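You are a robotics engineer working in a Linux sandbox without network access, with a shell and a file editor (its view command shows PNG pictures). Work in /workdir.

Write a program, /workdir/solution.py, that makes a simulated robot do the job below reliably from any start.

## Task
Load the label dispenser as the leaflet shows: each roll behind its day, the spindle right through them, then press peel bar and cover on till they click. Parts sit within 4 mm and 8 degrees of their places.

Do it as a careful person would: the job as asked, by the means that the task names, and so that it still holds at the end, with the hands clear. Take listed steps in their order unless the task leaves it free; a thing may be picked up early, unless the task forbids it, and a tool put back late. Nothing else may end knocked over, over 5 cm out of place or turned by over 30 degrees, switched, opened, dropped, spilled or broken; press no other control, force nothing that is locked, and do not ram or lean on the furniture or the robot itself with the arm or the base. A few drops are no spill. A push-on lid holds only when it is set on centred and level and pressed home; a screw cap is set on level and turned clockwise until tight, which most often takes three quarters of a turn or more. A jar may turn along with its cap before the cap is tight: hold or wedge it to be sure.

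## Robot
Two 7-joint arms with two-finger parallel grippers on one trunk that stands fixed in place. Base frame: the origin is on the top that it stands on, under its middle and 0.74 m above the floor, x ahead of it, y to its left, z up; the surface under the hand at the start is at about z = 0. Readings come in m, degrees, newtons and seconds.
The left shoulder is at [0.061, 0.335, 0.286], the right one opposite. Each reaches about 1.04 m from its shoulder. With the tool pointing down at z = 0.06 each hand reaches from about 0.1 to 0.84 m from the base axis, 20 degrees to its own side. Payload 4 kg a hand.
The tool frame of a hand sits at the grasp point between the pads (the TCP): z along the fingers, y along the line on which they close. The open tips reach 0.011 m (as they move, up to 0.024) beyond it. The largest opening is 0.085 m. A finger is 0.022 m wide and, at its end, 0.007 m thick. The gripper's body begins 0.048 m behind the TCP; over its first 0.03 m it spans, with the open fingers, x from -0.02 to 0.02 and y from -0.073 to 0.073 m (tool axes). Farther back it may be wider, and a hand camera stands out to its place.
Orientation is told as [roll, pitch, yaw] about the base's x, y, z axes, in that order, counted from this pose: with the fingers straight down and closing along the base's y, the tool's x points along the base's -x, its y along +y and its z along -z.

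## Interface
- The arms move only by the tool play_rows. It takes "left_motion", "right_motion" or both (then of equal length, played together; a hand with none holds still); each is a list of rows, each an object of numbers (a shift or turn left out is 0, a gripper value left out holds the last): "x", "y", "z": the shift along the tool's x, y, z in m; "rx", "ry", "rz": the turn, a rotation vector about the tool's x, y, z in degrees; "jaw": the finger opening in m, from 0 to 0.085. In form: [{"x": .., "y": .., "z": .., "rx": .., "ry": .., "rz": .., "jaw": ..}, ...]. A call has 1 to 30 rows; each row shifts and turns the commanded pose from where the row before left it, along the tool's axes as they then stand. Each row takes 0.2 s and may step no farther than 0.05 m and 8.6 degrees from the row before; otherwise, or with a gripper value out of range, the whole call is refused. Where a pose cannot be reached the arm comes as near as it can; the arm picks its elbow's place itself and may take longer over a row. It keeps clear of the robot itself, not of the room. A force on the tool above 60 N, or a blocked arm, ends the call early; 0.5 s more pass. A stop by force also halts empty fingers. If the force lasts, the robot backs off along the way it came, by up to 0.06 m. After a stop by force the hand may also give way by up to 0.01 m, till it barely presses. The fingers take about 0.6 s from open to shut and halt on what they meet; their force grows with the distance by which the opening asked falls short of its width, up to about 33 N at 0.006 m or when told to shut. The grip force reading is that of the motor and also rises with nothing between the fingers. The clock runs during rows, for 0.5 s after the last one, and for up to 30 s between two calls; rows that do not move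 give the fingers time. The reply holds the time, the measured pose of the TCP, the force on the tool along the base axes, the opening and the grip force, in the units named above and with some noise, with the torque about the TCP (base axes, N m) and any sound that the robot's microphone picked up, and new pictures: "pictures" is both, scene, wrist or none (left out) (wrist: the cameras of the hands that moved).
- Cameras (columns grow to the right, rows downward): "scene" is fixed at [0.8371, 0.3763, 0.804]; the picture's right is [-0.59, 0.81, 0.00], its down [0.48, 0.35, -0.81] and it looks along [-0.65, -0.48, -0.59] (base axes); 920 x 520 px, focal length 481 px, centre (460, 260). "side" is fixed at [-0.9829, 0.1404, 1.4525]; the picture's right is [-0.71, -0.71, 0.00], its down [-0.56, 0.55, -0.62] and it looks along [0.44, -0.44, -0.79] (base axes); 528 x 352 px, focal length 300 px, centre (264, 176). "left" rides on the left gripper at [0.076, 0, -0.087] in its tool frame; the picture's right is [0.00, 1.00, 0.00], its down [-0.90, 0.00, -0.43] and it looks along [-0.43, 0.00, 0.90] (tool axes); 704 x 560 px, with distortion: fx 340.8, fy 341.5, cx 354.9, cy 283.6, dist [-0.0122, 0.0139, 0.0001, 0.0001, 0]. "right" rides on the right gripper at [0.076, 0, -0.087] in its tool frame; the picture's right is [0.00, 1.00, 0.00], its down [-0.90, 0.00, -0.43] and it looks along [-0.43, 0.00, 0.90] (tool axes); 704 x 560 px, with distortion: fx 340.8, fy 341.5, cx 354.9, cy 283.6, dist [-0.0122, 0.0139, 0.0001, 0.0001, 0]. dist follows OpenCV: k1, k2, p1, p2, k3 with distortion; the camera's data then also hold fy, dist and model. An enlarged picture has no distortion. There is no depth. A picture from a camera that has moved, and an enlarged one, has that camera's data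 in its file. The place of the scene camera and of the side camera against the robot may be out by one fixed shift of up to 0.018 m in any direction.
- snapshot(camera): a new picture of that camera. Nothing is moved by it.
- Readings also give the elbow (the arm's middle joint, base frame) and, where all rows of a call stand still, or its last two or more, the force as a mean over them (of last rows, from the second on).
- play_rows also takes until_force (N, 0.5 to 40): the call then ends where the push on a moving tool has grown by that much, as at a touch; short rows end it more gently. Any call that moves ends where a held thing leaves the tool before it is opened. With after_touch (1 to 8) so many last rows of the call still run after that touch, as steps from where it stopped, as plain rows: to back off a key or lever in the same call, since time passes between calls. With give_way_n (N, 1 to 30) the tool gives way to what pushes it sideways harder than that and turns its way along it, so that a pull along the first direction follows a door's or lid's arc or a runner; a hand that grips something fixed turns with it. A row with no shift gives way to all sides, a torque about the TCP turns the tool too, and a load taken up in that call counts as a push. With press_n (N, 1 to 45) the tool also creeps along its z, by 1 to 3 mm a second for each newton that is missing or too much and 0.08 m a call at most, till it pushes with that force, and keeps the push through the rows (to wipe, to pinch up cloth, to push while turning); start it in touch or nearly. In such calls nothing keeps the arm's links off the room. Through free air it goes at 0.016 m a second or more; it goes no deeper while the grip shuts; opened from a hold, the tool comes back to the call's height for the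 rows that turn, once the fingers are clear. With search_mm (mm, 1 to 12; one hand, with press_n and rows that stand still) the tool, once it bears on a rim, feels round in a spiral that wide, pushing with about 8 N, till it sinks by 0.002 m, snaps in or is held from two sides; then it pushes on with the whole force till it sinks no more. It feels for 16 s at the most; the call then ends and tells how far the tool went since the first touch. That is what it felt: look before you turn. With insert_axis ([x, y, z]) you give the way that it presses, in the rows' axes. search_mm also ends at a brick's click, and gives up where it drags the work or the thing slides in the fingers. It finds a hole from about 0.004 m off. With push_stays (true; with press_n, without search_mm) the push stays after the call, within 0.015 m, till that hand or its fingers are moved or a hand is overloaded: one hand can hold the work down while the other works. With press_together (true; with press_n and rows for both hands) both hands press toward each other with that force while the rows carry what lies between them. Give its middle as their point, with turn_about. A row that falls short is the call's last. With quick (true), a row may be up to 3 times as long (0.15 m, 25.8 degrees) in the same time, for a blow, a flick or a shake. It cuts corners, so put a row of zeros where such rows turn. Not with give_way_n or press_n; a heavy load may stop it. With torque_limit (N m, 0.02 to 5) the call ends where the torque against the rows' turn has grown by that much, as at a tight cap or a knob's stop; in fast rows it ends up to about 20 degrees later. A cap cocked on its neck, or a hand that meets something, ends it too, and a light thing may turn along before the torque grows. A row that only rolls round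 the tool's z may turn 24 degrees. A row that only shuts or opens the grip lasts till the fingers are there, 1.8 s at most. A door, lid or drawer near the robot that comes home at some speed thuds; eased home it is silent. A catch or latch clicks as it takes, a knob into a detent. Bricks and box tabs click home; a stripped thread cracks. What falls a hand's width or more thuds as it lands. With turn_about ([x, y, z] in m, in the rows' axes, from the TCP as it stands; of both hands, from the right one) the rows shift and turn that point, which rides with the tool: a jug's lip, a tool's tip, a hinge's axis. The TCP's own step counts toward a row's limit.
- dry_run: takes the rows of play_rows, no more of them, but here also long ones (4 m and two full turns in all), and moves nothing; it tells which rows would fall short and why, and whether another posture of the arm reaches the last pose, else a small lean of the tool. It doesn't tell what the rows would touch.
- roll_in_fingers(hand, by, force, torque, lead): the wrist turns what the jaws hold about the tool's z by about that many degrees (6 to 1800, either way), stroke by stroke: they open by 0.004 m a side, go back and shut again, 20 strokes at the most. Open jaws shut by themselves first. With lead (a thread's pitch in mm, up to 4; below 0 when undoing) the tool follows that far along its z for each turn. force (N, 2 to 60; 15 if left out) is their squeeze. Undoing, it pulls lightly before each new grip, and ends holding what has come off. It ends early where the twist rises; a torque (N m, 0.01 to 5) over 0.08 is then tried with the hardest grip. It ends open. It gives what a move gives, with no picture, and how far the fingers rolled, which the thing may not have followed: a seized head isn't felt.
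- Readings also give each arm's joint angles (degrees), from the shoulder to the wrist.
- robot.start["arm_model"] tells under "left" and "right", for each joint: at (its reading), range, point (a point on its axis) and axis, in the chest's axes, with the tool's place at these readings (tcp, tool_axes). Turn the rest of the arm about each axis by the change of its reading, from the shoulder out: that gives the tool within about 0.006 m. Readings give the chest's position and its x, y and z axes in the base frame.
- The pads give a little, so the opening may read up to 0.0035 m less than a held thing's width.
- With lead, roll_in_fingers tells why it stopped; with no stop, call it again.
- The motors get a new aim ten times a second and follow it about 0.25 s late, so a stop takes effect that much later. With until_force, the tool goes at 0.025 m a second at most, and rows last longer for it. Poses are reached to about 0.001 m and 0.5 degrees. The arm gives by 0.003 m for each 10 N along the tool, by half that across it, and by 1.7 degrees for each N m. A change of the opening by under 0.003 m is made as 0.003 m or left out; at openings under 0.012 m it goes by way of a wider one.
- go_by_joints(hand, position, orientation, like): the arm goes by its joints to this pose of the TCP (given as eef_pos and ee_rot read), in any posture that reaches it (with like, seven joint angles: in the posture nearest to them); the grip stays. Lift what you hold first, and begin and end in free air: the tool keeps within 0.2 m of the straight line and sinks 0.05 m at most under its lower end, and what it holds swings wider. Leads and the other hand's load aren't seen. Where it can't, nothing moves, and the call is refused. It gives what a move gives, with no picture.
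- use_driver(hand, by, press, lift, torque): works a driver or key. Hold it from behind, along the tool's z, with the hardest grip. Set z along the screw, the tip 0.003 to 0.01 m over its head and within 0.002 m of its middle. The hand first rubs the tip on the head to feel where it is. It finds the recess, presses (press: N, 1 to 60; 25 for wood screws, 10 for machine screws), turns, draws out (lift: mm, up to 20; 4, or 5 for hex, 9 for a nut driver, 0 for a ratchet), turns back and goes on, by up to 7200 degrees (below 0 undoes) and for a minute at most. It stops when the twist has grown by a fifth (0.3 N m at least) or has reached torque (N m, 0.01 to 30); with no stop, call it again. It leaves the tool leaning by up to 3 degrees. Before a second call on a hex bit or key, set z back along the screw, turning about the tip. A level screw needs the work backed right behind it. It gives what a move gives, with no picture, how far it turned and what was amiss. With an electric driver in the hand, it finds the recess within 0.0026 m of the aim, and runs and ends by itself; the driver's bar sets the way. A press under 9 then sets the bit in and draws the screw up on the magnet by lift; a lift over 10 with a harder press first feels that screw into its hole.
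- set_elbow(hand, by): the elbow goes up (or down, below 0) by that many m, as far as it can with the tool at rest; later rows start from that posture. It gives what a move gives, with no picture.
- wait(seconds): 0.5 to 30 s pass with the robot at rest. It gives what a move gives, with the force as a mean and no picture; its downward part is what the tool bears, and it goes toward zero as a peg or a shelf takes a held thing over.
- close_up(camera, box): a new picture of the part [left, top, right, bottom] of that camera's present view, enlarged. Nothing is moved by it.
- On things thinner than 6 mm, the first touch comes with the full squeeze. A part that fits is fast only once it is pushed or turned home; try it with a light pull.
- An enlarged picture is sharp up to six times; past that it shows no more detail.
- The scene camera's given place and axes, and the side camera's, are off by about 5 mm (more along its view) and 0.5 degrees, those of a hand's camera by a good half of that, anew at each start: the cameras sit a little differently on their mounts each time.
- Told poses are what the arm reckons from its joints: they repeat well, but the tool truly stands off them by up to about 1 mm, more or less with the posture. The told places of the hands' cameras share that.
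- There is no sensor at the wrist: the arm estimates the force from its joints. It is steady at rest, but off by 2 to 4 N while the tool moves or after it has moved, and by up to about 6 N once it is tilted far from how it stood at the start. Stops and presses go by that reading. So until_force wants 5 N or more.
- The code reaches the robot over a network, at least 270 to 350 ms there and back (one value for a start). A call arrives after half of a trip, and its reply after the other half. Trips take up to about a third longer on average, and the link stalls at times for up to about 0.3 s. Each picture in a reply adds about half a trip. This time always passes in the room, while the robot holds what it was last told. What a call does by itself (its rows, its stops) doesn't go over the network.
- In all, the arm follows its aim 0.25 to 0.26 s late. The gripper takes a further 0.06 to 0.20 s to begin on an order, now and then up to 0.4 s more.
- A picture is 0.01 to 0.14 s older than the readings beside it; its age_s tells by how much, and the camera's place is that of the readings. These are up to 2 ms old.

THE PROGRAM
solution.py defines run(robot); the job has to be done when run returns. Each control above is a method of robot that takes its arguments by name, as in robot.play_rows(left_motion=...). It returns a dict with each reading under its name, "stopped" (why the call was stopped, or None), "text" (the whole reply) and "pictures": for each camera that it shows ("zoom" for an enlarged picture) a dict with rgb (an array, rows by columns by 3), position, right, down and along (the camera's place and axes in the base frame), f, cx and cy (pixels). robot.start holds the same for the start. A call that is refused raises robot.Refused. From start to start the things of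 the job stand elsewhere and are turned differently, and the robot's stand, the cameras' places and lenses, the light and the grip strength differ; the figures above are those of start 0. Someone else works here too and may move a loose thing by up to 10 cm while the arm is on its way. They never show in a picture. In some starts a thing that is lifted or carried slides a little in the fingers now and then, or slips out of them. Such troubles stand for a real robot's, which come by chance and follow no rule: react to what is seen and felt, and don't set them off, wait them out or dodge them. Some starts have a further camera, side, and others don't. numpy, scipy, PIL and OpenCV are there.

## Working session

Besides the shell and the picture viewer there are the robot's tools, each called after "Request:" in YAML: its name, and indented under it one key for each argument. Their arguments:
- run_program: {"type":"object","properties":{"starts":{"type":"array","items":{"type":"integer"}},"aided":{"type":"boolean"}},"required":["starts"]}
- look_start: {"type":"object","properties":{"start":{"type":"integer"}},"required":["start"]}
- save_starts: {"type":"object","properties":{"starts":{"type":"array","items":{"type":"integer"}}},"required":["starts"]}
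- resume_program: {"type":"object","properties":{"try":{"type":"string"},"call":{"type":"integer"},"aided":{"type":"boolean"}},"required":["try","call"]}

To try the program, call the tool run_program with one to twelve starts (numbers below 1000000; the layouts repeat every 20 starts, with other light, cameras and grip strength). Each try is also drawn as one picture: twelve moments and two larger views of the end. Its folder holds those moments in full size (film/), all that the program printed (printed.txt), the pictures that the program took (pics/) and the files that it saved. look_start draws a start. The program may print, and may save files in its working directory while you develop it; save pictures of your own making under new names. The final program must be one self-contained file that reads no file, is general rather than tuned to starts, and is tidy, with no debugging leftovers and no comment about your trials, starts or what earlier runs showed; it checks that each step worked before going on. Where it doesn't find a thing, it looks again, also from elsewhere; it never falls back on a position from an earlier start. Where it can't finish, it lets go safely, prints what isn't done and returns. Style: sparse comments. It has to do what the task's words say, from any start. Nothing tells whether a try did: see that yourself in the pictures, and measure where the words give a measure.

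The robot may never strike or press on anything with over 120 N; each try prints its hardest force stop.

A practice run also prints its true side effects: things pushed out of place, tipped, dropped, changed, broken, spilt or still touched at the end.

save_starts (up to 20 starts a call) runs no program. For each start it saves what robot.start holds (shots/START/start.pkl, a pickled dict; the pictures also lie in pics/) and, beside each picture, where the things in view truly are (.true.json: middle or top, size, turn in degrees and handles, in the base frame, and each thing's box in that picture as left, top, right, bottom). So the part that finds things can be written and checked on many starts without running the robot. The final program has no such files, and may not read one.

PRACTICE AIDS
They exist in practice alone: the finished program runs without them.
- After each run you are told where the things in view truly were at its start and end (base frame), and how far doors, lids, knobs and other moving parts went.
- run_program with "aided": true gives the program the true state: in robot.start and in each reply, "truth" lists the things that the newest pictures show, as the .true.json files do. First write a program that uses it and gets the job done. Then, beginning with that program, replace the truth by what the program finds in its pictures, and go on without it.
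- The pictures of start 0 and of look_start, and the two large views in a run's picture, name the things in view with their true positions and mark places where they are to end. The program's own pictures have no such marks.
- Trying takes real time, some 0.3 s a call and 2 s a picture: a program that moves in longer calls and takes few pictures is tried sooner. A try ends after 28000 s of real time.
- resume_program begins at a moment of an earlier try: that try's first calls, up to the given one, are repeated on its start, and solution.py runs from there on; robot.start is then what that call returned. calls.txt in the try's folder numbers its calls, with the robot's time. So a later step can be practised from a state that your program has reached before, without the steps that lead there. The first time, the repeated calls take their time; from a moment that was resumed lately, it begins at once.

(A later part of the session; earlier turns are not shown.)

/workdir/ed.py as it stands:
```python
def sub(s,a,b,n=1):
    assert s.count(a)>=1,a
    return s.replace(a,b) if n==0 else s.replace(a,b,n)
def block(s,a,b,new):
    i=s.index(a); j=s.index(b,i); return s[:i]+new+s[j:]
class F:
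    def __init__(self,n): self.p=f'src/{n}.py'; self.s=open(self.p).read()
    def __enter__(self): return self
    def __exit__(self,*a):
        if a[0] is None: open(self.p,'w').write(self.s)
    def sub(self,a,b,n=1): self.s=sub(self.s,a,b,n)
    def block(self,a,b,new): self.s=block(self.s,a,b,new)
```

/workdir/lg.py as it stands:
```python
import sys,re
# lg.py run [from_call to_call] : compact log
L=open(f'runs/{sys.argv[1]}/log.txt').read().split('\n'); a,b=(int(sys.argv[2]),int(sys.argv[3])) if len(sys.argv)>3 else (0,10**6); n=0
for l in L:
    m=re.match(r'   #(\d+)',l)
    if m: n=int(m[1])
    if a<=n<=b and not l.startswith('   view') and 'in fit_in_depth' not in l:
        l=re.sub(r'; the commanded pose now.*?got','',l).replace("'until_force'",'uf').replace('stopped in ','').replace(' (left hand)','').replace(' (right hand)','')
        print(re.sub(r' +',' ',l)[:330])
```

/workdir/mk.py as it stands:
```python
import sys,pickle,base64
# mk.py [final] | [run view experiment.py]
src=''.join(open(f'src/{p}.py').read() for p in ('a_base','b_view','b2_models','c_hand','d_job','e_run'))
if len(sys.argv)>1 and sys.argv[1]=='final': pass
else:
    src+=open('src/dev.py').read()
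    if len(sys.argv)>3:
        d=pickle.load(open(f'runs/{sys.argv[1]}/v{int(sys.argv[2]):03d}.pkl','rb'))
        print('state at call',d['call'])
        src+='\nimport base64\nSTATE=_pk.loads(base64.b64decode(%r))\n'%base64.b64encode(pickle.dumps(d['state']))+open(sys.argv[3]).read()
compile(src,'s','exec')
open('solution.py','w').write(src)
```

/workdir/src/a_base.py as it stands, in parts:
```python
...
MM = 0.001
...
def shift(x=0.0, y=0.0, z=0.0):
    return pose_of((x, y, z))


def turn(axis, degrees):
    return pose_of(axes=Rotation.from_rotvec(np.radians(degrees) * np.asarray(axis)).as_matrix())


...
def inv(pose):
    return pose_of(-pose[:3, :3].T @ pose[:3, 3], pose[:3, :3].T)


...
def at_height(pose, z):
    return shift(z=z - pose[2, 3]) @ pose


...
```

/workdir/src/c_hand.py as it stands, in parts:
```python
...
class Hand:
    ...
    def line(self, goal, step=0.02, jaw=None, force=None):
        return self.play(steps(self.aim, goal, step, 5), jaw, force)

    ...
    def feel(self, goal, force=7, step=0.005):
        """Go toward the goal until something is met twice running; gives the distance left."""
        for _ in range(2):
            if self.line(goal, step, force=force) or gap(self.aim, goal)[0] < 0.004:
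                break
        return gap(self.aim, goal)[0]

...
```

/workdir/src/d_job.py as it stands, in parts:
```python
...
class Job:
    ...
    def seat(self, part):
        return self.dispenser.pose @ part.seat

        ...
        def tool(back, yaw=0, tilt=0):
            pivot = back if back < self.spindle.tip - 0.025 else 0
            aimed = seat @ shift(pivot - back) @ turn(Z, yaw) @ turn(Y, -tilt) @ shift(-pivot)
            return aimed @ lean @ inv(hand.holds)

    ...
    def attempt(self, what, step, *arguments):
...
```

View /workdir/tmp/a.png

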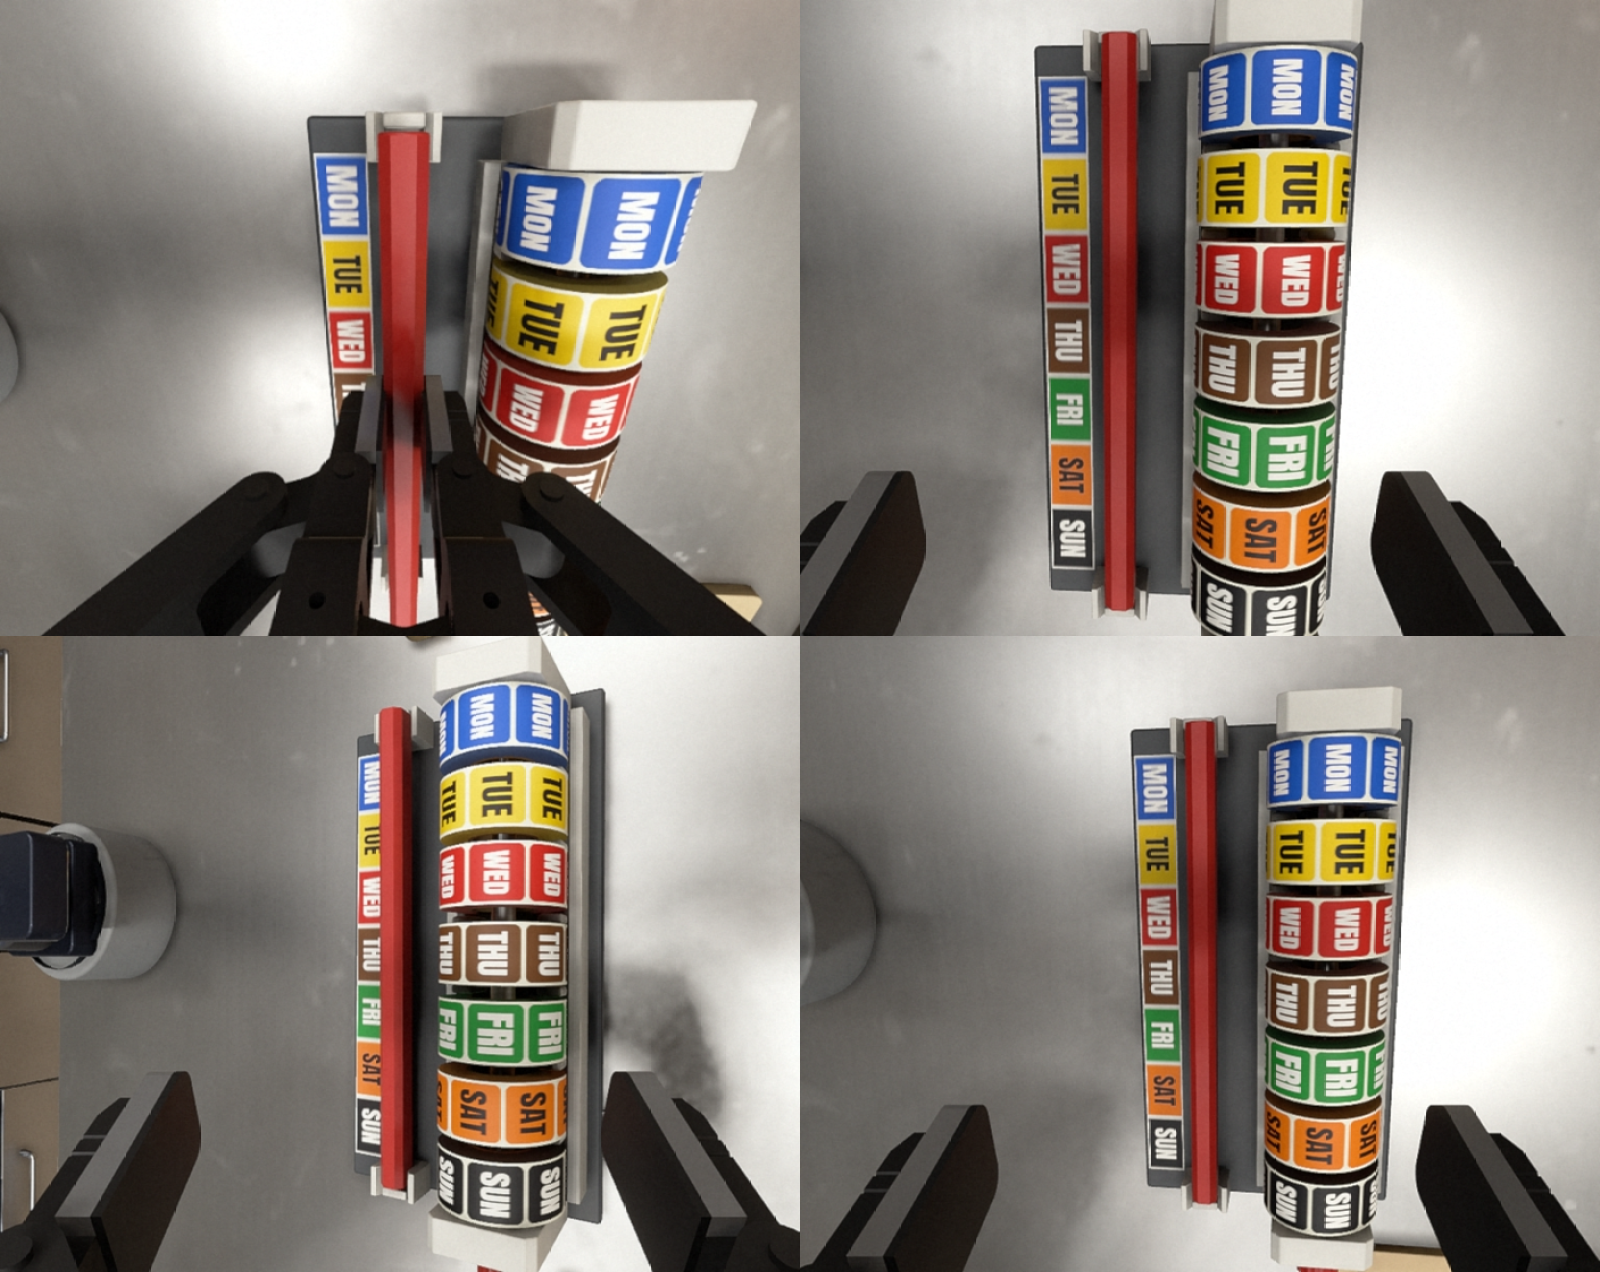

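```bash
cd /workdir && for r in 036_start29 036_start33 036_start38; do python3 lg.py $r | awk '/fit peel bar in check_hold/{p=1} /fit cover/{p=0} p' | sed -E 's/ j-?[0-9]+( -?[0-9]+){6}//' | cut -c1-150 | head -11; echo; done; grep -n "view 7[0-5] " runs/036_start20/log.txt; grep -n "view 7[3-8] " runs/036_start36/log.txt
```

```text
fit peel bar in check_hold v[75]: [227.3 35.6 54.1] yaw -89.83 tilt 0.21 slid [ 1.1 0.2 0.7 0. -0. 0.1]
fit dispenser in check_dispenser v[75]: [256.4 36.6 7.9] yaw -90.17 tilt 0.00 q=0.94 moved [-0.4 -1.2 -0.1 0. 0. -0.1]
 #273 t=501 r [226.4 65.2 64. ] [0.2, -2.9, -89.6] F[0.6, 0.8, 0.2] w12.0 
 #274 t=503 r [226.3 65.4 47.8] [0.2, -2.8, -89.6] {uf: 7} F[0.0, 1.5, 1.7] w12.0 
 #275 t=504 r [226.1 68.7 47.7] [0.2, -3.2, -89.6] F[-0.4, -4.4, 2.4] w12.0 
 #276 t=506 r [226. 67.8 47.5] [0.2, -0.5, -89.6] F[-0.6, -3.0, 0.4] w12.0 
 #277 t=507 r [226.3 67.4 40.2] [0.1, -0.4, -89.7] {uf: 8} F[0.1, -2.9, 2.7] w12.0 
 #278 t=510 r [226.5 66.8 38.5] [0.1, -0.3, -89.7] {uf: 30} F[0.4, -3.1, 2.7] w12.0 heard: snap | row 11: TOUCH
 #279 t=511 r [226.5 66.8 38.5] [0.1, -0.3, -89.7] F[-0.5, -5.3, 3.3] w12.0 
 #280 t=513 r [226.6 66.9 38.5] [0.1, -0.2, -89.7] F[0.1, 0.0, 1.4] w17.6 
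 #281 t=515 r [226.8 68.9 51. ] [0.1, -0.2, -89.7] F[-0.5, 0.3, -1.0] w17.6 

fit peel bar in check_hold v[81]: [226.9 145.8 50.9] yaw -89.32 tilt 0.08 slid [ 0.9 -0.1 -0.1 -0. 0. -0. ]
fit dispenser in check_dispenser v[81]: [257.9 147.3 8.2] yaw -89.81 tilt 0.00 q=0.51 moved [-0.8 0.1 0. 0. 0. -0. ]
 #285 t=545 r [228.4 175.6 63.9] [0.4, -3.2, -89.7] F[0.8, -0.2, 0.0] w12.0 
 #286 t=546 r [227.6 175. 47.4] [0.4, -3.2, -89.7] {uf: 7} F[2.8, -1.1, 1.2] w12.0 
 #287 t=548 r [227.9 178.7 47.6] [0.4, -3.3, -89.8] F[1.9, -5.1, 2.3] w12.0 
 #288 t=549 r [227.5 177.5 46.9] [0.2, -0.6, -89.7] F[2.7, -2.8, -1.5] w12.0 
 #289 t=551 r [227.5 177.5 40.5] [0.0, -0.5, -89.6] {uf: 8} F[1.6, -4.4, 2.8] w12.0 
 #290 t=554 r [227.4 176.7 39.1] [-0.1, -0.4, -89.7] {uf: 30} F[0.9, -4.2, 2.5] w12.0 heard: snap | row 12: TOUCH
 #291 t=555 r [227.5 176.7 39.1] [-0.1, -0.5, -89.7] F[-0.4, -5.6, 3.3] w12.0 
 #292 t=557 r [227.4 176.8 39.2] [-0.1, -0.4, -89.7] F[2.0, -0.3, 1.1] w17.6 
 #293 t=558 r [227.5 179. 50.6] [-0.1, -0.4, -89.7] F[1.3, -0.1, -0.6] w17.6 

fit peel bar in check_hold v[75]: [225.8 28.8 53.3] yaw -89.82 tilt 0.07 slid [ 0.8 0.4 0.2 -0. 0. -0. ]
fit dispenser in check_dispenser v[75]: [255.6 29.8 8.1] yaw -89.91 tilt 0.00 q=0.62 moved [-0.4 0.4 -0. 0. 0. -0.1]
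 #278 t=529 r [225.5 58.2 63.9] [0.2, -2.4, -89.8] F[-0.5, 0.6, 0.6] w11.9 
 #279 t=531 r [225.6 58.9 48. ] [0.2, -2.4, -89.8] {uf: 7} F[-0.8, 0.5, 0.8] w11.9 
 #280 t=533 r [225.7 61.8 48.1] [0.2, -2.5, -89.9] F[-0.3, -4.3, 1.7] w11.9 
 #281 t=534 r [225.7 60.8 47. ] [0.0, -0.1, -90.0] F[0.4, -3.0, -0.5] w11.9 
 #282 t=535 r [225.9 60.6 40.5] [-0.1, -0.1, -89.9] {uf: 8} F[-1.1, -3.7, 2.0] w11.9 
 #283 t=538 r [225.9 60.3 38.7] [0.1, -0.1, -89.9] {uf: 30} F[-1.5, -2.6, 1.5] w11.9 heard: snap | row 12: TOUCH
 #284 t=540 r [225.9 60.3 38.7] [0.1, -0.1, -89.9] F[-1.3, -4.0, 2.5] w11.9 
 #285 t=541 r [225.9 60.3 38.7] [0.1, -0.1, -89.9] F[-1.6, 0.1, 0.1] w17.6 
 #286 t=542 r [225.4 62.3 51. ] [0.1, 0.4, -90.0] F[-0.2, 0.3, -1.0] w17.6 

371:   view 70 (call 293)
375:   view 71 (call 295)
378:   view 72 (call 297)
382:   view 73 (call 300)
385:   view 74 (call 302)
393:   view 75 (call 309)
345:   view 73 (call 266)
349:   view 74 (call 268)
352:   view 75 (call 270)
356:   view 76 (call 273)
359:   view 77 (call 275)
367:   view 78 (call 282)
```

```bash
cd /workdir && cat > tmp/p.py <<'E'
from ed import F
with F('d_job') as f:
    f.sub('''        end = self.seat(self.bar) @ shift(-0.112)
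        dipped, along = end @ shift(z=0.004) @ turn(Y, -3) @ inv(end) @ goal, end[:3, 0]
        hand.line(shift(*(0.003 * along + 0.016 * Z)) @ dipped, 0.004)
        hand.feel(shift(*(0.003 * along)) @ dipped, 7, 0.004)
        hand.line(shift(*(-0.0022 * along)) @ dipped, 0.0015)
        goal = shift(*(-0.0015 * along)) @ goal
        hand.line(at_height(goal, hand.aim[2, 3]), 0.0015)
        return goal
''','''        def tool(along, above, tilt=4):
            return end @ shift(along * MM, 0, above * MM) @ turn(Y, -tilt) @ inv(end) @ goal

        end = self.seat(self.bar) @ shift(-0.112)
        hand.line(tool(4, 19), 0.004)
        hand.feel(tool(4, 1.5), 7, 0.004)
        hand.line(tool(-2, 1.5), 0.0015)
        hand.line(tool(-1.5, 1.5, 1.5), 0.0015)
        return tool(-1.2, 0, 0)
''')
E
PYTHONPATH=. python3 tmp/p.py; cat > x.py <<'E'
def experiment(job, robot):
    for h in job.hands: h.aim = h.pose
    job.attempt("bar", job.press_on, job.bar)
    job.attempt("cover", job.press_on, job.cover)
E
python3 mk.py 036_start20 70 x.py
```

```text
state at call 293
```

Request:
resume_program:
  try: "036_start20"
  call: 293

```text
start 20: the program ran to its end; ended at 661 s after 55 calls; force stops 0; side effects: none; picture: runs/037_start20/film.png
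truly, at the start (base frame, m): label dispenser middle [0.28, -0.039, 0.032], turned 151.0 degrees; monday label roll middle [0.244, 0.243, 0.034], turned 7.0 degrees; tuesday label roll middle [0.339, 0.17, 0.034], turned 7.0 degrees; wednesday label roll middle [0.319, 0.336, 0.034], turned 7.0 degrees; thursday label roll middle [0.251, 0.187, 0.034], turned 7.0 degrees; friday label roll middle [0.326, 0.281, 0.034], turned 7.0 degrees; saturday label roll middle [0.237, 0.298, 0.034], turned 7.0 degrees; sunday label roll middle [0.332, 0.225, 0.034], turned 7.0 degrees; roll spindle middle [0.312, -0.322, 0.021], turned 179.0 degrees; peel bar middle [0.346, -0.32, 0.023], turned -91.0 degrees; dispenser cover middle [0.413, -0.321, 0.025], turned -91.0 degrees; label dispenser leaflet middle [0.581, -0.036, 0.133], turned -87.0 degrees; parts rest middle [0.371, -0.32, 0.01], turned -91.0 degrees; roll board middle [0.286, 0.248, 0.007], turned -83.0 degrees
truly, at the end (base frame, m): label dispenser middle [0.256, -0.033, 0.032], turned -90.0 degrees; monday label roll middle [0.283, 0.057, 0.036], turned 0.0 degrees; tuesday label roll middle [0.283, 0.027, 0.035], turned 180.0 degrees; wednesday label roll middle [0.283, -0.002, 0.035], turned 180.0 degrees; thursday label roll middle [0.283, -0.033, 0.035], turned 0.0 degrees; friday label roll middle [0.283, -0.063, 0.035], turned 180.0 degrees; saturday label roll middle [0.282, -0.093, 0.035], turned 0.0 degrees; sunday label roll middle [0.282, -0.123, 0.035], turned 180.0 degrees; roll spindle middle [0.283, -0.047, 0.034], turned 180.0 degrees; peel bar middle [0.227, -0.033, 0.023], turned -90.0 degrees; dispenser cover middle [0.283, -0.033, 0.065], turned -90.0 degrees; roll board middle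 [0.285, 0.248, 0.007], turned -83.0 degrees; label dispenser leaflet middle [0.581, -0.036, 0.133], turned -87.0 degrees; parts rest middle [0.372, -0.32, 0.01], turned -91.0 degrees; end bung middle [0.395, 0.457, -0.165], turned -180.0 degrees
truly, parts that move: brown delivery carton back wall turns from 90 (shut) to 0 (open) degrees: 178 at the start, 178 to 178 on the way, 178 at the end; brown delivery carton back top flap turns from 90 (shut) to 0 (open) degrees: 0 at the start, 0 to 0 on the way, 0 at the end; brown delivery carton left wall turns from 90 (shut) to 0 (open) degrees: 2 at the start, 2 to 2 on the way, 2 at the end; brown delivery carton left top flap turns from 90 (shut) to 0 (open) degrees: 0 at the start, 0 to 0 on the way, 0 at the end
```

```bash
cd /workdir && python3 lg.py 037_start20 | awk '/fit peel bar in check_hold/{p=1} /fit cover/{p=0} p' | sed -E 's/ j-?[0-9]+( -?[0-9]+){6}//' | cut -c1-150 | head -16; python3 mk.py 036_start36 73 x.py
```

```text
fit peel bar in check_hold v[5]: [226.2 -32.4 53.5] yaw -89.76 tilt 0.03 slid [-0.8 -0.4 0.5 -0. -0. 0.1]
fit dispenser in check_dispenser v[5]: [256.5 -33.3 8.3] yaw -90.06 tilt 0.00 q=0.69 moved [ 0. -0. -0. 0. 0. -0.1]
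 #18 t=600 r [227.6 -6.7 64.9] [-0.2, -3.9, -89.8] F[1.7, 0.7, -1.0] w12.0 
 #19 t=602 r [227. -6.7 47.1] [-0.2, -3.8, -89.8] {uf: 7} F[1.2, 0.2, -0.4] w12.0 
 #20 t=604 r [226.7 -2.1 47. ] [-0.3, -3.9, -89.8] F[1.0, -2.6, -0.8] w12.0 
 #21 t=605 r [227.2 -2.7 44.4] [-0.5, -1.6, -89.9] F[0.9, -1.3, -0.7] w12.0 
 #22 t=606 r [226.7 -3.6 40.7] [-0.7, -0.2, -89.8] {uf: 8} F[0.9, 1.2, 0.4] w12.0 
 #23 t=609 r [226.5 -4. 39.2] [-0.6, -0.2, -89.8] {uf: 30} F[-0.3, 1.4, 1.0] w12.0 heard: snap | row 10: TOUCH
 #24 t=610 r [226.5 -4. 39.2] [-0.6, -0.2, -89.8] F[-0.4, 1.5, 0.8] w12.0 
 #25 t=612 r [226.9 -3.3 39.1] [-0.6, -0.2, -89.8] F[0.6, 0.2, 0.8] w17.6 
 #26 t=613 r [226.8 -3.6 50.9] [-0.6, -0.2, -89.9] F[3.3, -0.6, -1.0] w17.6 
 #27 t=615 r [227. -3.5 113.6] [-0.5, -0.1, -89.9] F[3.1, -0.2, -1.7] w17.6 
 #28 t=616 r [226.7 -3.2 119.8] [-0.5, 0.0, -89.9] F[2.6, 0.6, -1.1] w17.6 
 #29 t=618 r [247.2 -38.8 169.9] [-3.7, 14.2, -91.0] F[1.8, -0.6, -0.1] w85.3 
fit dispenser in see_dispenser v[6]: [256.6 -34.1 8.1] yaw -90.11 tilt 0.00 q=0.94 moved [ 0.8 0. 0.1 0. 0. -0. ]
fit peel bar in sits v[6]: [226.6 -33.7 21.5] yaw -89.79 tilt 0.58 q=0.86 moved [-0.4 -0.5 -1.6 0. -0.6 0.3]
state at call 266
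```

Request:
resume_program:
  try: "036_start36"
  call: 266

```text
start 36: the program ran to its end; ended at 615 s after 55 calls; force stops 0; side effects: none; picture: runs/038_start36/film.png
truly, at the start (base frame, m): label dispenser middle [0.251, -0.065, 0.032], turned -103.0 degrees; monday label roll middle [0.246, 0.214, 0.034], turned 2.0 degrees; tuesday label roll middle [0.335, 0.133, 0.034], turned 2.0 degrees; wednesday label roll middle [0.329, 0.301, 0.034], turned 2.0 degrees; thursday label roll middle [0.248, 0.158, 0.034], turned 2.0 degrees; friday label roll middle [0.331, 0.245, 0.034], turned 2.0 degrees; saturday label roll middle [0.244, 0.27, 0.034], turned 2.0 degrees; sunday label roll middle [0.333, 0.189, 0.034], turned 2.0 degrees; roll spindle middle [0.309, -0.399, 0.021], turned 178.0 degrees; peel bar middle [0.344, -0.398, 0.023], turned -92.0 degrees; dispenser cover middle [0.411, -0.4, 0.025], turned -92.0 degrees; label dispenser leaflet middle [0.542, 0.0, 0.133], turned -102.0 degrees; roll board middle [0.289, 0.215, 0.007], turned -88.0 degrees; parts rest middle [0.369, -0.398, 0.01], turned -92.0 degrees
truly, at the end (base frame, m): label dispenser middle [0.256, -0.065, 0.032], turned -90.0 degrees; monday label roll middle [0.283, 0.025, 0.035], turned 0.0 degrees; tuesday label roll middle [0.283, -0.004, 0.035], turned 180.0 degrees; wednesday label roll middle [0.283, -0.035, 0.035], turned 180.0 degrees; thursday label roll middle [0.283, -0.064, 0.035], turned 180.0 degrees; friday label roll middle [0.283, -0.094, 0.035], turned 180.0 degrees; saturday label roll middle [0.283, -0.125, 0.036], turned 0.0 degrees; sunday label roll middle [0.282, -0.154, 0.035], turned 180.0 degrees; roll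 spindle middle [0.283, -0.079, 0.034], turned 180.0 degrees; peel bar middle [0.227, -0.065, 0.023], turned -90.0 degrees; dispenser cover middle [0.283, -0.065, 0.065], turned -90.0 degrees; label dispenser leaflet middle [0.542, 0.0, 0.133], turned -102.0 degrees; roll board middle [0.288, 0.215, 0.007], turned -88.0 degrees; parts rest middle [0.369, -0.398, 0.01], turned -92.0 degrees
```

```bash
cd /workdir && cat > tmp/p.py <<'E'
from ed import F
with F('d_job') as f:
    f.sub('''        hand.line(tool(-2, 1.5), 0.0015)
        hand.line(tool(-1.5, 1.5, 1.5), 0.0015)
        return tool(-1.2, 0, 0)
''','''        hand.line(tool(-2.8, 1.5), 0.0015)
        hand.line(tool(-2.4, 1.5, 1.5), 0.0015)
        return tool(-2, 0, 0)
''')
E
PYTHONPATH=. python3 tmp/p.py; python3 mk.py; cp -r src tmp/src_v3
```

```text
(no output)
```

Request:
run_program:
  starts: [41,42,43,44,45,46,47,48,50,51]

```text
start 41: the program ran to its end; ended at 607 s after 315 calls; force stops 0; side effects: none; picture: runs/039_start41/film.png
truly, at the start (base frame, m): label dispenser middle [0.257, 0.014, 0.032], turned -151.0 degrees; monday label roll middle [0.257, 0.294, 0.034], turned 2.0 degrees; tuesday label roll middle [0.346, 0.213, 0.034], turned 2.0 degrees; wednesday label roll middle [0.34, 0.381, 0.034], turned 2.0 degrees; thursday label roll middle [0.259, 0.238, 0.034], turned 2.0 degrees; friday label roll middle [0.342, 0.325, 0.034], turned 2.0 degrees; saturday label roll middle [0.255, 0.35, 0.034], turned 2.0 degrees; sunday label roll middle [0.344, 0.269, 0.034], turned 2.0 degrees; roll spindle middle [0.316, -0.272, 0.021], turned 180.0 degrees; peel bar middle [0.35, -0.27, 0.023], turned -90.0 degrees; dispenser cover middle [0.417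, -0.27, 0.025], turned -90.0 degrees; label dispenser leaflet middle [0.565, 0.117, 0.133], turned -79.0 degrees; parts rest middle [0.375, -0.27, 0.01], turned -90.0 degrees; roll board middle [0.3, 0.295, 0.007], turned -88.0 degrees
truly, at the end (base frame, m): label dispenser middle [0.255, 0.023, 0.032], turned -90.0 degrees; monday label roll middle [0.283, 0.112, 0.035], turned 0.0 degrees; tuesday label roll middle [0.283, 0.084, 0.035], turned 0.0 degrees; wednesday label roll middle [0.283, 0.054, 0.035], turned 179.0 degrees; thursday label roll middle [0.282, 0.024, 0.036], turned 0.0 degrees; friday label roll middle [0.282, -0.007, 0.035], turned 179.0 degrees; saturday label roll middle [0.282, -0.037, 0.036], turned 0.0 degrees; sunday label roll middle [0.282, -0.068, 0.035], turned 180.0 degrees; roll spindle middle [0.283, 0.009, 0.034], turned 180.0 degrees; peel bar middle [0.226, 0.023, 0.023], turned -90.0 degrees; dispenser cover middle [0.282, 0.023, 0.065], turned -90.0 degrees; green t-shirt middle [0.392, -0.678, 0.044], its own corners (two of the hem, then the upper outer ends) [[0.297, -0.687, 0.005], [0.402, -0.658, 0.002], [0.311, -0.807, 0.012], [0.322, -0.618, 0.001]], the middle of its top edge [0.503, -0.71, 0.005], 12% lying open; parts rest middle [0.375, -0.27, 0.01], turned -90.0 degrees; roll board middle [0.3, 0.295, 0.007], turned -88.0 degrees; label dispenser leaflet middle [0.565, 0.117, 0.133], turned -79.0 degrees; rinse pipe middle [0.52, 0.4, -0.155], turned -90.0 degrees
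truly, parts that move: brown delivery carton back bottom flap turns from 90 (shut) to 0 (open) degrees: 0 at the start, 0 to 0 on the way, 0 at the end; brown delivery carton left bottom flap turns from 90 (shut) to 0 (open) degrees: 0 at the start, 0 to 0 on the way, 0 at the end

start 42: the program ran to its end; ended at 609 s after 315 calls; force stops 0; side effects: none; picture: runs/039_start42/film.png
truly, at the start (base frame, m): label dispenser middle [0.333, 0.137, 0.032], turned 84.0 degrees; monday label roll middle [0.249, 0.391, 0.034], turned 10.0 degrees; tuesday label roll middle [0.349, 0.324, 0.034], turned 10.0 degrees; wednesday label roll middle [0.319, 0.489, 0.034], turned 10.0 degrees; thursday label roll middle [0.259, 0.336, 0.034], turned 10.0 degrees; friday label roll middle [0.329, 0.434, 0.034], turned 10.0 degrees; saturday label roll middle [0.239, 0.446, 0.034], turned 10.0 degrees; sunday label roll middle [0.339, 0.379, 0.034], turned 10.0 degrees; roll spindle middle [0.315, -0.174, 0.021], turned 179.0 degrees; peel bar middle [0.349, -0.172, 0.023], turned -91.0 degrees; dispenser cover middle [0.416, -0.173, 0.025], turned -91.0 degrees; label dispenser leaflet middle [0.582, 0.077, 0.133], turned -87.0 degrees; parts rest middle [0.374, -0.173, 0.01], turned -91.0 degrees; roll board middle [0.292, 0.399, 0.007], turned -80.0 degrees
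truly, at the end (base frame, m): label dispenser middle [0.257, 0.119, 0.032], turned -90.0 degrees; monday label roll middle [0.284, 0.21, 0.036], turned 0.0 degrees; tuesday label roll middle [0.284, 0.179, 0.035], turned 180.0 degrees; wednesday label roll middle [0.284, 0.149, 0.035], turned 180.0 degrees; thursday label roll middle [0.284, 0.118, 0.036], turned 0.0 degrees; friday label roll middle [0.284, 0.089, 0.035], turned 180.0 degrees; saturday label roll middle [0.283, 0.059, 0.036], turned 0.0 degrees; sunday label roll middle [0.283, 0.029, 0.035], turned 180.0 degrees; roll spindle middle [0.284, 0.105, 0.034], turned 180.0 degrees; peel bar middle [0.228, 0.119, 0.023], turned -90.0 degrees; dispenser cover middle [0.284, 0.119, 0.065], turned -90.0 degrees; green t-shirt middle [0.392, -0.578, 0.044], its own corners (two of the hem, then the upper outer ends) [[0.297, -0.587, 0.005], [0.402, -0.558, 0.002], [0.311, -0.707, 0.012], [0.322, -0.518, 0.001]], the middle of its top edge [0.503, -0.61, 0.005], 12% lying open; roll board middle [0.291, 0.399, 0.007], turned -80.0 degrees; parts rest middle [0.375, -0.173, 0.01], turned -91.0 degrees; label dispenser leaflet middle [0.582, 0.077, 0.133], turned -87.0 degrees

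start 43: the program ran to its end; ended at 621 s after 319 calls; force stops 0; side effects: none; picture: runs/039_start43/film.png
truly, at the start (base frame, m): label dispenser middle [0.285, 0.023, 0.032], turned 128.0 degrees; monday label roll middle [0.248, 0.315, 0.034], turned -3.0 degrees; tuesday label roll middle [0.33, 0.227, 0.034], turned -3.0 degrees; wednesday label roll middle [0.338, 0.395, 0.034], turned -3.0 degrees; thursday label roll middle [0.246, 0.259, 0.034], turned -3.0 degrees; friday label roll middle [0.336, 0.339, 0.034], turned -3.0 degrees; saturday label roll middle [0.251, 0.371, 0.034], turned -3.0 degrees; sunday label roll middle [0.333, 0.283, 0.034], turned -3.0 degrees; roll spindle middle [0.308, -0.284, 0.021], turned 180.0 degrees; peel bar middle [0.342, -0.282, 0.023], turned -90.0 degrees; dispenser cover middle [0.409, -0.283, 0.025], turned -90.0 degrees; label dispenser leaflet middle [0.576, 0.057, 0.133], turned -90.0 degrees; parts rest middle [0.367, -0.282, 0.01], turned -90.0 degrees; roll board middle [0.291, 0.313, 0.007], turned -93.0 degrees
truly, at the end (base frame, m): label dispenser middle [0.256, 0.026, 0.032], turned -90.0 degrees; monday label roll middle [0.282, 0.115, 0.035], turned 0.0 degrees; tuesday label roll middle [0.282, 0.085, 0.035], turned -180.0 degrees; wednesday label roll middle [0.283, 0.055, 0.035], turned -180.0 degrees; thursday label roll middle [0.283, 0.026, 0.036], turned 0.0 degrees; friday label roll middle [0.283, -0.005, 0.035], turned -180.0 degrees; saturday label roll middle [0.283, -0.035, 0.036], turned 0.0 degrees; sunday label roll middle [0.283, -0.065, 0.035], turned 2.0 degrees; roll spindle middle [0.283, 0.012, 0.034], turned -180.0 degrees; peel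 bar middle [0.227, 0.026, 0.023], turned -90.0 degrees; dispenser cover middle [0.283, 0.026, 0.065], turned -90.0 degrees; green t-shirt middle [0.392, -0.677, 0.044], its own corners (two of the hem, then the upper outer ends) [[0.297, -0.687, 0.005], [0.402, -0.658, 0.002], [0.312, -0.807, 0.012], [0.322, -0.617, 0.001]], the middle of its top edge [0.503, -0.71, 0.005], 12% lying open; parts rest middle [0.367, -0.282, 0.01], turned -90.0 degrees; roll board middle [0.293, 0.313, 0.007], turned -93.0 degrees; rinse pipe middle [0.52, 0.4, -0.155], turned -90.0 degrees

start 44: the program ran to its end; ended at 715 s after 375 calls; force stops 0; side effects: none; picture: runs/039_start44/film.png
truly, at the start (base frame, m): label dispenser middle [0.274, 0.133, 0.032], turned 149.0 degrees; monday label roll middle [0.245, 0.399, 0.034], turned -2.0 degrees; tuesday label roll middle [0.328, 0.312, 0.034], turned -2.0 degrees; wednesday label roll middle [0.334, 0.48, 0.034], turned -2.0 degrees; thursday label roll middle [0.243, 0.343, 0.034], turned -2.0 degrees; friday label roll middle [0.332, 0.424, 0.034], turned -2.0 degrees; saturday label roll middle [0.247, 0.455, 0.034], turned -2.0 degrees; sunday label roll middle [0.33, 0.368, 0.034], turned -2.0 degrees; roll spindle middle [0.308, -0.197, 0.021], turned -179.0 degrees; peel bar middle [0.343, -0.194, 0.023], turned -89.0 degrees; dispenser cover middle [0.41, -0.193, 0.025], turned -89.0 degrees; label dispenser leaflet middle [0.579, 0.061, 0.133], turned -95.0 degrees; parts rest middle [0.368, -0.194, 0.01], turned -89.0 degrees; roll board middle [0.288, 0.398, 0.007], turned -92.0 degrees
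truly, at the end (base frame, m): label dispenser middle [0.256, 0.114, 0.032], turned -90.0 degrees; monday label roll middle [0.284, 0.203, 0.035], turned 180.0 degrees; tuesday label roll middle [0.283, 0.173, 0.035], turned 180.0 degrees; wednesday label roll middle [0.283, 0.144, 0.035], turned 180.0 degrees; thursday label roll middle [0.283, 0.114, 0.035], turned 0.0 degrees; friday label roll middle [0.283, 0.084, 0.035], turned 180.0 degrees; saturday label roll middle [0.283, 0.054, 0.036], turned 0.0 degrees; sunday label roll middle [0.283, 0.024, 0.035], turned 180.0 degrees; roll spindle middle [0.283, 0.1, 0.034], turned 180.0 degrees; peel bar middle [0.227, 0.114, 0.023], turned -90.0 degrees; dispenser cover middle [0.283, 0.114, 0.065], turned -90.0 degrees; green t-shirt middle [0.392, -0.578, 0.044], its own corners (two of the hem, then the upper outer ends) [[0.297, -0.587, 0.005], [0.402, -0.558, 0.002], [0.311, -0.707, 0.012], [0.322, -0.518, 0.001]], the middle of its top edge [0.503, -0.61, 0.005], 12% lying open; roll board middle [0.289, 0.398, 0.007], turned -92.0 degrees; parts rest middle [0.371, -0.192, 0.01], turned -90.0 degrees
Monday roll: it slipped out of the fingers
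Monday roll: it slipped out of the fingers

start 45: the program ran to its end; ended at 586 s after 317 calls; force stops 0; side effects: none; picture: runs/039_start45/film.png
truly, at the start (base frame, m): label dispenser middle [0.258, 0.026, 0.032], turned 176.0 degrees; monday label roll middle [0.252, 0.312, 0.034], turned 4.0 degrees; tuesday label roll middle [0.343, 0.234, 0.034], turned 4.0 degrees; wednesday label roll middle [0.332, 0.401, 0.034], turned 4.0 degrees; thursday label roll middle [0.255, 0.256, 0.034], turned 4.0 degrees; friday label roll middle [0.336, 0.345, 0.034], turned 4.0 degrees; saturday label roll middle [0.248, 0.368, 0.034], turned 4.0 degrees; sunday label roll middle [0.339, 0.29, 0.034], turned 4.0 degrees; roll spindle middle [0.307, -0.253, 0.021], turned -177.0 degrees; peel bar middle [0.341, -0.25, 0.023], turned -87.0 degrees; dispenser cover middle [0.408, -0.247, 0.025], turned -87.0 degrees; label dispenser leaflet middle [0.576, 0.016, 0.133], turned -89.0 degrees; roll board middle [0.295, 0.315, 0.007], turned -86.0 degrees; parts rest middle [0.366, -0.248, 0.01], turned -87.0 degrees
truly, at the end (base frame, m): label dispenser middle [0.256, 0.047, 0.032], turned -89.0 degrees; monday label roll middle [0.282, 0.138, 0.036], turned 1.0 degrees; tuesday label roll middle [0.282, 0.108, 0.035], turned -180.0 degrees; wednesday label roll middle [0.282, 0.078, 0.035], turned -180.0 degrees; thursday label roll middle [0.283, 0.048, 0.036], turned 1.0 degrees; friday label roll middle [0.283, 0.018, 0.035], turned -180.0 degrees; saturday label roll middle [0.283, -0.012, 0.036], turned 1.0 degrees; sunday label roll middle [0.283, -0.042, 0.035], turned -180.0 degrees; roll spindle middle [0.283, 0.033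, 0.034], turned -179.0 degrees; peel bar middle [0.227, 0.046, 0.023], turned -89.0 degrees; dispenser cover middle [0.283, 0.047, 0.065], turned -89.0 degrees; green t-shirt middle [0.392, -0.678, 0.044], its own corners (two of the hem, then the upper outer ends) [[0.297, -0.687, 0.005], [0.402, -0.658, 0.002], [0.311, -0.807, 0.012], [0.322, -0.618, 0.001]], the middle of its top edge [0.503, -0.71, 0.005], 12% lying open; roll board middle [0.294, 0.315, 0.007], turned -86.0 degrees; parts rest middle [0.366, -0.248, 0.01], turned -87.0 degrees
truly, parts that move: brown delivery carton back wall turns from 90 (shut) to 0 (open) degrees: 178 at the start, 178 to 178 on the way, 178 at the end; brown delivery carton back top flap turns from 90 (shut) to 0 (open) degrees: 0 at the start, 0 to 0 on the way, 0 at the end; brown delivery carton left wall turns from 90 (shut) to 0 (open) degrees: 2 at the start, 2 to 2 on the way, 2 at the end; brown delivery carton left top flap turns from 90 (shut) to 0 (open) degrees: 0 at the start, 0 to 0 on the way, 0 at the end

start 46: the program ran to its end; ended at 617 s after 318 calls; force stops 0; side effects: none; picture: runs/039_start46/film.png
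truly, at the start (base frame, m): label dispenser middle [0.294, 0.119, 0.032], turned -175.0 degrees; monday label roll middle [0.246, 0.353, 0.034], turned 9.0 degrees; tuesday label roll middle [0.344, 0.284, 0.034], turned 9.0 degrees; wednesday label roll middle [0.317, 0.45, 0.034], turned 9.0 degrees; thursday label roll middle [0.255, 0.298, 0.034], turned 9.0 degrees; friday label roll middle [0.326, 0.395, 0.034], turned 9.0 degrees; saturday label roll middle [0.236, 0.408, 0.034], turned 9.0 degrees; sunday label roll middle [0.335, 0.34, 0.034], turned 9.0 degrees; roll spindle middle [0.314, -0.229, 0.021], turned 179.0 degrees; peel bar middle [0.349, -0.227, 0.023], turned -91.0 degrees; dispenser cover middle [0.416, -0.229, 0.025], turned -91.0 degrees; label dispenser leaflet middle [0.579, 0.042, 0.133], turned -93.0 degrees; parts rest middle [0.374, -0.228, 0.01], turned -91.0 degrees; roll board middle [0.288, 0.36, 0.007], turned -81.0 degrees
truly, at the end (base frame, m): label dispenser middle [0.255, 0.074, 0.032], turned -90.0 degrees; monday label roll middle [0.282, 0.165, 0.035], turned 0.0 degrees; tuesday label roll middle [0.282, 0.135, 0.035], turned 180.0 degrees; wednesday label roll middle [0.282, 0.104, 0.035], turned 180.0 degrees; thursday label roll middle [0.282, 0.074, 0.036], turned 0.0 degrees; friday label roll middle [0.282, 0.044, 0.035], turned 180.0 degrees; saturday label roll middle [0.282, 0.013, 0.036], turned 0.0 degrees; sunday label roll middle [0.283, -0.016, 0.035], turned 180.0 degrees; roll spindle middle [0.282, 0.06, 0.034], turned -180.0 degrees; peel bar middle [0.226, 0.074, 0.023], turned -90.0 degrees; dispenser cover middle [0.282, 0.074, 0.065], turned -90.0 degrees; green t-shirt middle [0.392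, -0.627, 0.044], its own corners (two of the hem, then the upper outer ends) [[0.297, -0.637, 0.005], [0.402, -0.608, 0.002], [0.312, -0.757, 0.012], [0.322, -0.567, 0.001]], the middle of its top edge [0.503, -0.66, 0.005], 12% lying open; roll board middle [0.288, 0.36, 0.007], turned -81.0 degrees; parts rest middle [0.374, -0.228, 0.01], turned -91.0 degrees
truly, parts that move: brown delivery carton back bottom flap turns from 90 (shut) to 0 (open) degrees: 0 at the start, 0 to 0 on the way, 0 at the end; brown delivery carton left bottom flap turns from 90 (shut) to 0 (open) degrees: 0 at the start, 0 to 0 on the way, 0 at the end

start 47: the program ran to its end; ended at 609 s after 312 calls; force stops 0; side effects: none; picture: runs/039_start47/film.png
truly, at the start (base frame, m): label dispenser middle [0.248, 0.014, 0.032], turned -99.0 degrees; monday label roll middle [0.245, 0.284, 0.034], turned 10.0 degrees; tuesday label roll middle [0.344, 0.217, 0.034], turned 10.0 degrees; wednesday label roll middle [0.315, 0.382, 0.034], turned 10.0 degrees; thursday label roll middle [0.255, 0.229, 0.034], turned 10.0 degrees; friday label roll middle [0.325, 0.327, 0.034], turned 10.0 degrees; saturday label roll middle [0.235, 0.339, 0.034], turned 10.0 degrees; sunday label roll middle [0.335, 0.272, 0.034], turned 10.0 degrees; roll spindle middle [0.316, -0.272, 0.021], turned 180.0 degrees; peel bar middle [0.358, -0.252, 0.023], turned 90.0 degrees; dispenser cover middle [0.417, -0.27, 0.025], turned -90.0 degrees; label dispenser leaflet middle [0.582, 0.042, 0.133], turned -92.0 degrees; parts rest middle [0.375, -0.27, 0.01], turned -90.0 degrees; roll board middle [0.287, 0.292, 0.007], turned -80.0 degrees
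truly, at the end (base frame, m): label dispenser middle [0.256, 0.015, 0.032], turned -90.0 degrees; monday label roll middle [0.283, 0.105, 0.036], turned 0.0 degrees; tuesday label roll middle [0.283, 0.075, 0.035], turned 180.0 degrees; wednesday label roll middle [0.283, 0.045, 0.035], turned 180.0 degrees; thursday label roll middle [0.283, 0.015, 0.036], turned 0.0 degrees; friday label roll middle [0.283, -0.015, 0.035], turned 180.0 degrees; saturday label roll middle [0.283, -0.045, 0.035], turned 0.0 degrees; sunday label roll middle [0.283, -0.076, 0.035], turned 180.0 degrees; roll spindle middle [0.283, 0.001, 0.034], turned 180.0 degrees; peel bar middle [0.227, 0.015, 0.023], turned 90.0 degrees; dispenser cover middle [0.283, 0.015, 0.065], turned -90.0 degrees; green t-shirt middle [0.392, -0.678, 0.044], its own corners (two of the hem, then the upper outer ends) [[0.297, -0.687, 0.005], [0.402, -0.658, 0.002], [0.311, -0.807, 0.012], [0.322, -0.618, 0.001]], the middle of its top edge [0.503, -0.71, 0.005], 12% lying open; parts rest middle [0.375, -0.27, 0.01], turned -90.0 degrees; roll board middle [0.288, 0.292, 0.007], turned -80.0 degrees; rinse pipe middle [0.52, 0.4, -0.155], turned -90.0 degrees

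start 48: the program ran to its end; ended at 589 s after 318 calls; force stops 0; side effects: none; picture: runs/039_start48/film.png
truly, at the start (base frame, m): label dispenser middle [0.296, -0.018, 0.032], turned 153.0 degrees; monday label roll middle [0.256, 0.244, 0.034], turned 2.0 degrees; tuesday label roll middle [0.345, 0.163, 0.034], turned 2.0 degrees; wednesday label roll middle [0.339, 0.33, 0.034], turned 2.0 degrees; thursday label roll middle [0.258, 0.188, 0.034], turned 2.0 degrees; friday label roll middle [0.341, 0.274, 0.034], turned 2.0 degrees; saturday label roll middle [0.254, 0.3, 0.034], turned 2.0 degrees; sunday label roll middle [0.343, 0.219, 0.034], turned 2.0 degrees; roll spindle middle [0.303, -0.38, 0.021], turned -175.0 degrees; peel bar middle [0.337, -0.374, 0.023], turned -85.0 degrees; dispenser cover middle [0.404, -0.368, 0.025], turned -85.0 degrees; label dispenser leaflet middle [0.555, 0.033, 0.133], turned -93.0 degrees; parts rest middle [0.362, -0.372, 0.01], turned -85.0 degrees; roll board middle [0.299, 0.245, 0.007], turned -88.0 degrees
truly, at the end (base frame, m): label dispenser middle [0.256, -0.035, 0.032], turned -90.0 degrees; monday label roll middle [0.283, 0.054, 0.036], turned 0.0 degrees; tuesday label roll middle [0.283, 0.025, 0.035], turned 180.0 degrees; wednesday label roll middle [0.283, -0.006, 0.035], turned 0.0 degrees; thursday label roll middle [0.283, -0.035, 0.035], turned 0.0 degrees; friday label roll middle [0.283, -0.066, 0.035], turned 0.0 degrees; saturday label roll middle [0.283, -0.095, 0.035], turned 0.0 degrees; sunday label roll middle [0.283, -0.125, 0.035], turned 180.0 degrees; roll spindle middle [0.283, -0.049, 0.034], turned 180.0 degrees; peel bar middle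 [0.227, -0.035, 0.023], turned -90.0 degrees; dispenser cover middle [0.283, -0.035, 0.065], turned -90.0 degrees; parts rest middle [0.363, -0.372, 0.01], turned -85.0 degrees; green t-shirt middle [0.392, -0.728, 0.044], its own corners (two of the hem, then the upper outer ends) [[0.297, -0.737, 0.005], [0.402, -0.708, 0.002], [0.311, -0.857, 0.012], [0.322, -0.668, 0.001]], the middle of its top edge [0.503, -0.76, 0.005], 12% lying open; roll board middle [0.301, 0.245, 0.007], turned -88.0 degrees

start 50: the program ran to its end; ended at 588 s after 314 calls; force stops 0; side effects: none; picture: runs/039_start50/film.png
truly, at the start (base frame, m): label dispenser middle [0.265, 0.054, 0.032], turned -5.0 degrees; monday label roll middle [0.247, 0.314, 0.034], turned -13.0 degrees; tuesday label roll middle [0.312, 0.213, 0.034], turned -13.0 degrees; wednesday label roll middle [0.35, 0.377, 0.034], turned -13.0 degrees; thursday label roll middle [0.235, 0.259, 0.034], turned -13.0 degrees; friday label roll middle [0.337, 0.322, 0.034], turned -13.0 degrees; saturday label roll middle [0.26, 0.368, 0.034], turned -13.0 degrees; sunday label roll middle [0.325, 0.268, 0.034], turned -13.0 degrees; roll spindle middle [0.308, -0.286, 0.021], turned -177.0 degrees; peel bar middle [0.342, -0.282, 0.023], turned -87.0 degrees; dispenser cover middle [0.409, -0.278, 0.025], turned -87.0 degrees; label dispenser leaflet middle [0.573, -0.028, 0.133], turned -91.0 degrees; parts rest middle [0.367, -0.28, 0.01], turned -87.0 degrees; roll board middle [0.289, 0.304, 0.007], turned -103.0 degrees
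truly, at the end (base frame, m): label dispenser middle [0.255, 0.025, 0.032], turned -90.0 degrees; monday label roll middle [0.282, 0.115, 0.036], turned 0.0 degrees; tuesday label roll middle [0.282, 0.086, 0.035], turned -180.0 degrees; wednesday label roll middle [0.282, 0.055, 0.035], turned -180.0 degrees; thursday label roll middle [0.282, 0.026, 0.036], turned 0.0 degrees; friday label roll middle [0.283, -0.004, 0.035], turned -180.0 degrees; saturday label roll middle [0.283, -0.034, 0.036], turned 0.0 degrees; sunday label roll middle [0.283, -0.065, 0.035], turned -180.0 degrees; roll spindle middle [0.283, 0.011, 0.034], turned -180.0 degrees; peel bar middle [0.226, 0.024, 0.023], turned -90.0 degrees; dispenser cover middle [0.282, 0.025, 0.065], turned -90.0 degrees; green t-shirt middle [0.392, -0.678, 0.044], its own corners (two of the hem, then the upper outer ends) [[0.297, -0.687, 0.005], [0.402, -0.658, 0.002], [0.311, -0.807, 0.012], [0.322, -0.618, 0.001]], the middle of its top edge [0.503, -0.71, 0.005], 12% lying open; parts rest middle [0.367, -0.28, 0.01], turned -87.0 degrees; roll board middle [0.289, 0.304, 0.007], turned -103.0 degrees; rinse pipe middle [0.52, 0.4, -0.155], turned -90.0 degrees
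truly, parts that move: brown delivery carton back wall turns from 90 (shut) to 0 (open) degrees: 178 at the start, 178 to 178 on the way, 178 at the end; brown delivery carton back top flap turns from 90 (shut) to 0 (open) degrees: 0 at the start, 0 to 0 on the way, 0 at the end; brown delivery carton left wall turns from 90 (shut) to 0 (open) degrees: 2 at the start, 2 to 2 on the way, 2 at the end; brown delivery carton left top flap turns from 90 (shut) to 0 (open) degrees: 0 at the start, 0 to 0 on the way, 0 at the end

start 51: the program ran to its end; ended at 611 s after 323 calls; force stops 0; side effects: none; picture: runs/039_start51/film.png
truly, at the start (base frame, m): label dispenser middle [0.28, 0.052, 0.032], turned 109.0 degrees; monday label roll middle [0.239, 0.313, 0.034], turned 1.0 degrees; tuesday label roll middle [0.327, 0.23, 0.034], turned 1.0 degrees; wednesday label roll middle [0.323, 0.398, 0.034], turned 1.0 degrees; thursday label roll middle [0.24, 0.257, 0.034], turned 1.0 degrees; friday label roll middle [0.324, 0.342, 0.034], turned 1.0 degrees; saturday label roll middle [0.238, 0.369, 0.034], turned 1.0 degrees; sunday label roll middle [0.325, 0.286, 0.034], turned 1.0 degrees; roll spindle middle [0.309, -0.288, 0.021], turned -177.0 degrees; peel bar middle [0.344, -0.284, 0.023], turned -87.0 degrees; dispenser cover middle [0.429, -0.374, 0.024], turned 91.0 degrees; label dispenser leaflet middle [0.584, -0.01, 0.133], turned -90.0 degrees; parts rest middle [0.369, -0.283, 0.01], turned -87.0 degrees; roll board middle [0.282, 0.314, 0.007], turned -89.0 degrees
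truly, at the end (base frame, m): label dispenser middle [0.256, 0.031, 0.032], turned -90.0 degrees; monday label roll middle [0.283, 0.121, 0.035], turned 0.0 degrees; tuesday label roll middle [0.283, 0.092, 0.035], turned 0.0 degrees; wednesday label roll middle [0.283, 0.061, 0.035], turned 180.0 degrees; thursday label roll middle [0.283, 0.031, 0.036], turned 0.0 degrees; friday label roll middle [0.283, 0.001, 0.035], turned 180.0 degrees; saturday label roll middle [0.283, -0.028, 0.036], turned 0.0 degrees; sunday label roll middle [0.283, -0.059, 0.035], turned 180.0 degrees; roll spindle middle [0.283, 0.018, 0.034], turned -180.0 degrees; peel bar middle [0.227, 0.031, 0.023], turned -90.0 degrees; dispenser cover middle [0.283, 0.031, 0.065], turned 90.0 degrees; green t-shirt middle [0.392, -0.677, 0.044], its own corners (two of the hem, then the upper outer ends) [[0.297, -0.687, 0.005], [0.402, -0.658, 0.002], [0.312, -0.807, 0.012], [0.322, -0.617, 0.001]], the middle of its top edge [0.503, -0.71, 0.005], 12% lying open; parts rest middle [0.369, -0.283, 0.01], turned -87.0 degrees; roll board middle [0.282, 0.314, 0.007], turned -89.0 degrees; rinse pipe middle [0.52, 0.4, -0.155], turned -90.0 degrees
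truly, parts that move: brown delivery carton back wall turns from 90 (shut) to 0 (open) degrees: 178 at the start, 178 to 178 on the way, 178 at the end; brown delivery carton back bottom flap turns from 90 (shut) to 0 (open) degrees: 0 at the start, 0 to 0 on the way, 0 at the end; brown delivery carton left wall turns from 90 (shut) to 0 (open) degrees: 2 at the start, 2 to 2 on the way, 2 at the end; brown delivery carton left bottom flap turns from 90 (shut) to 0 (open) degrees: 0 at the start, 0 to 0 on the way, 0 at the end
```

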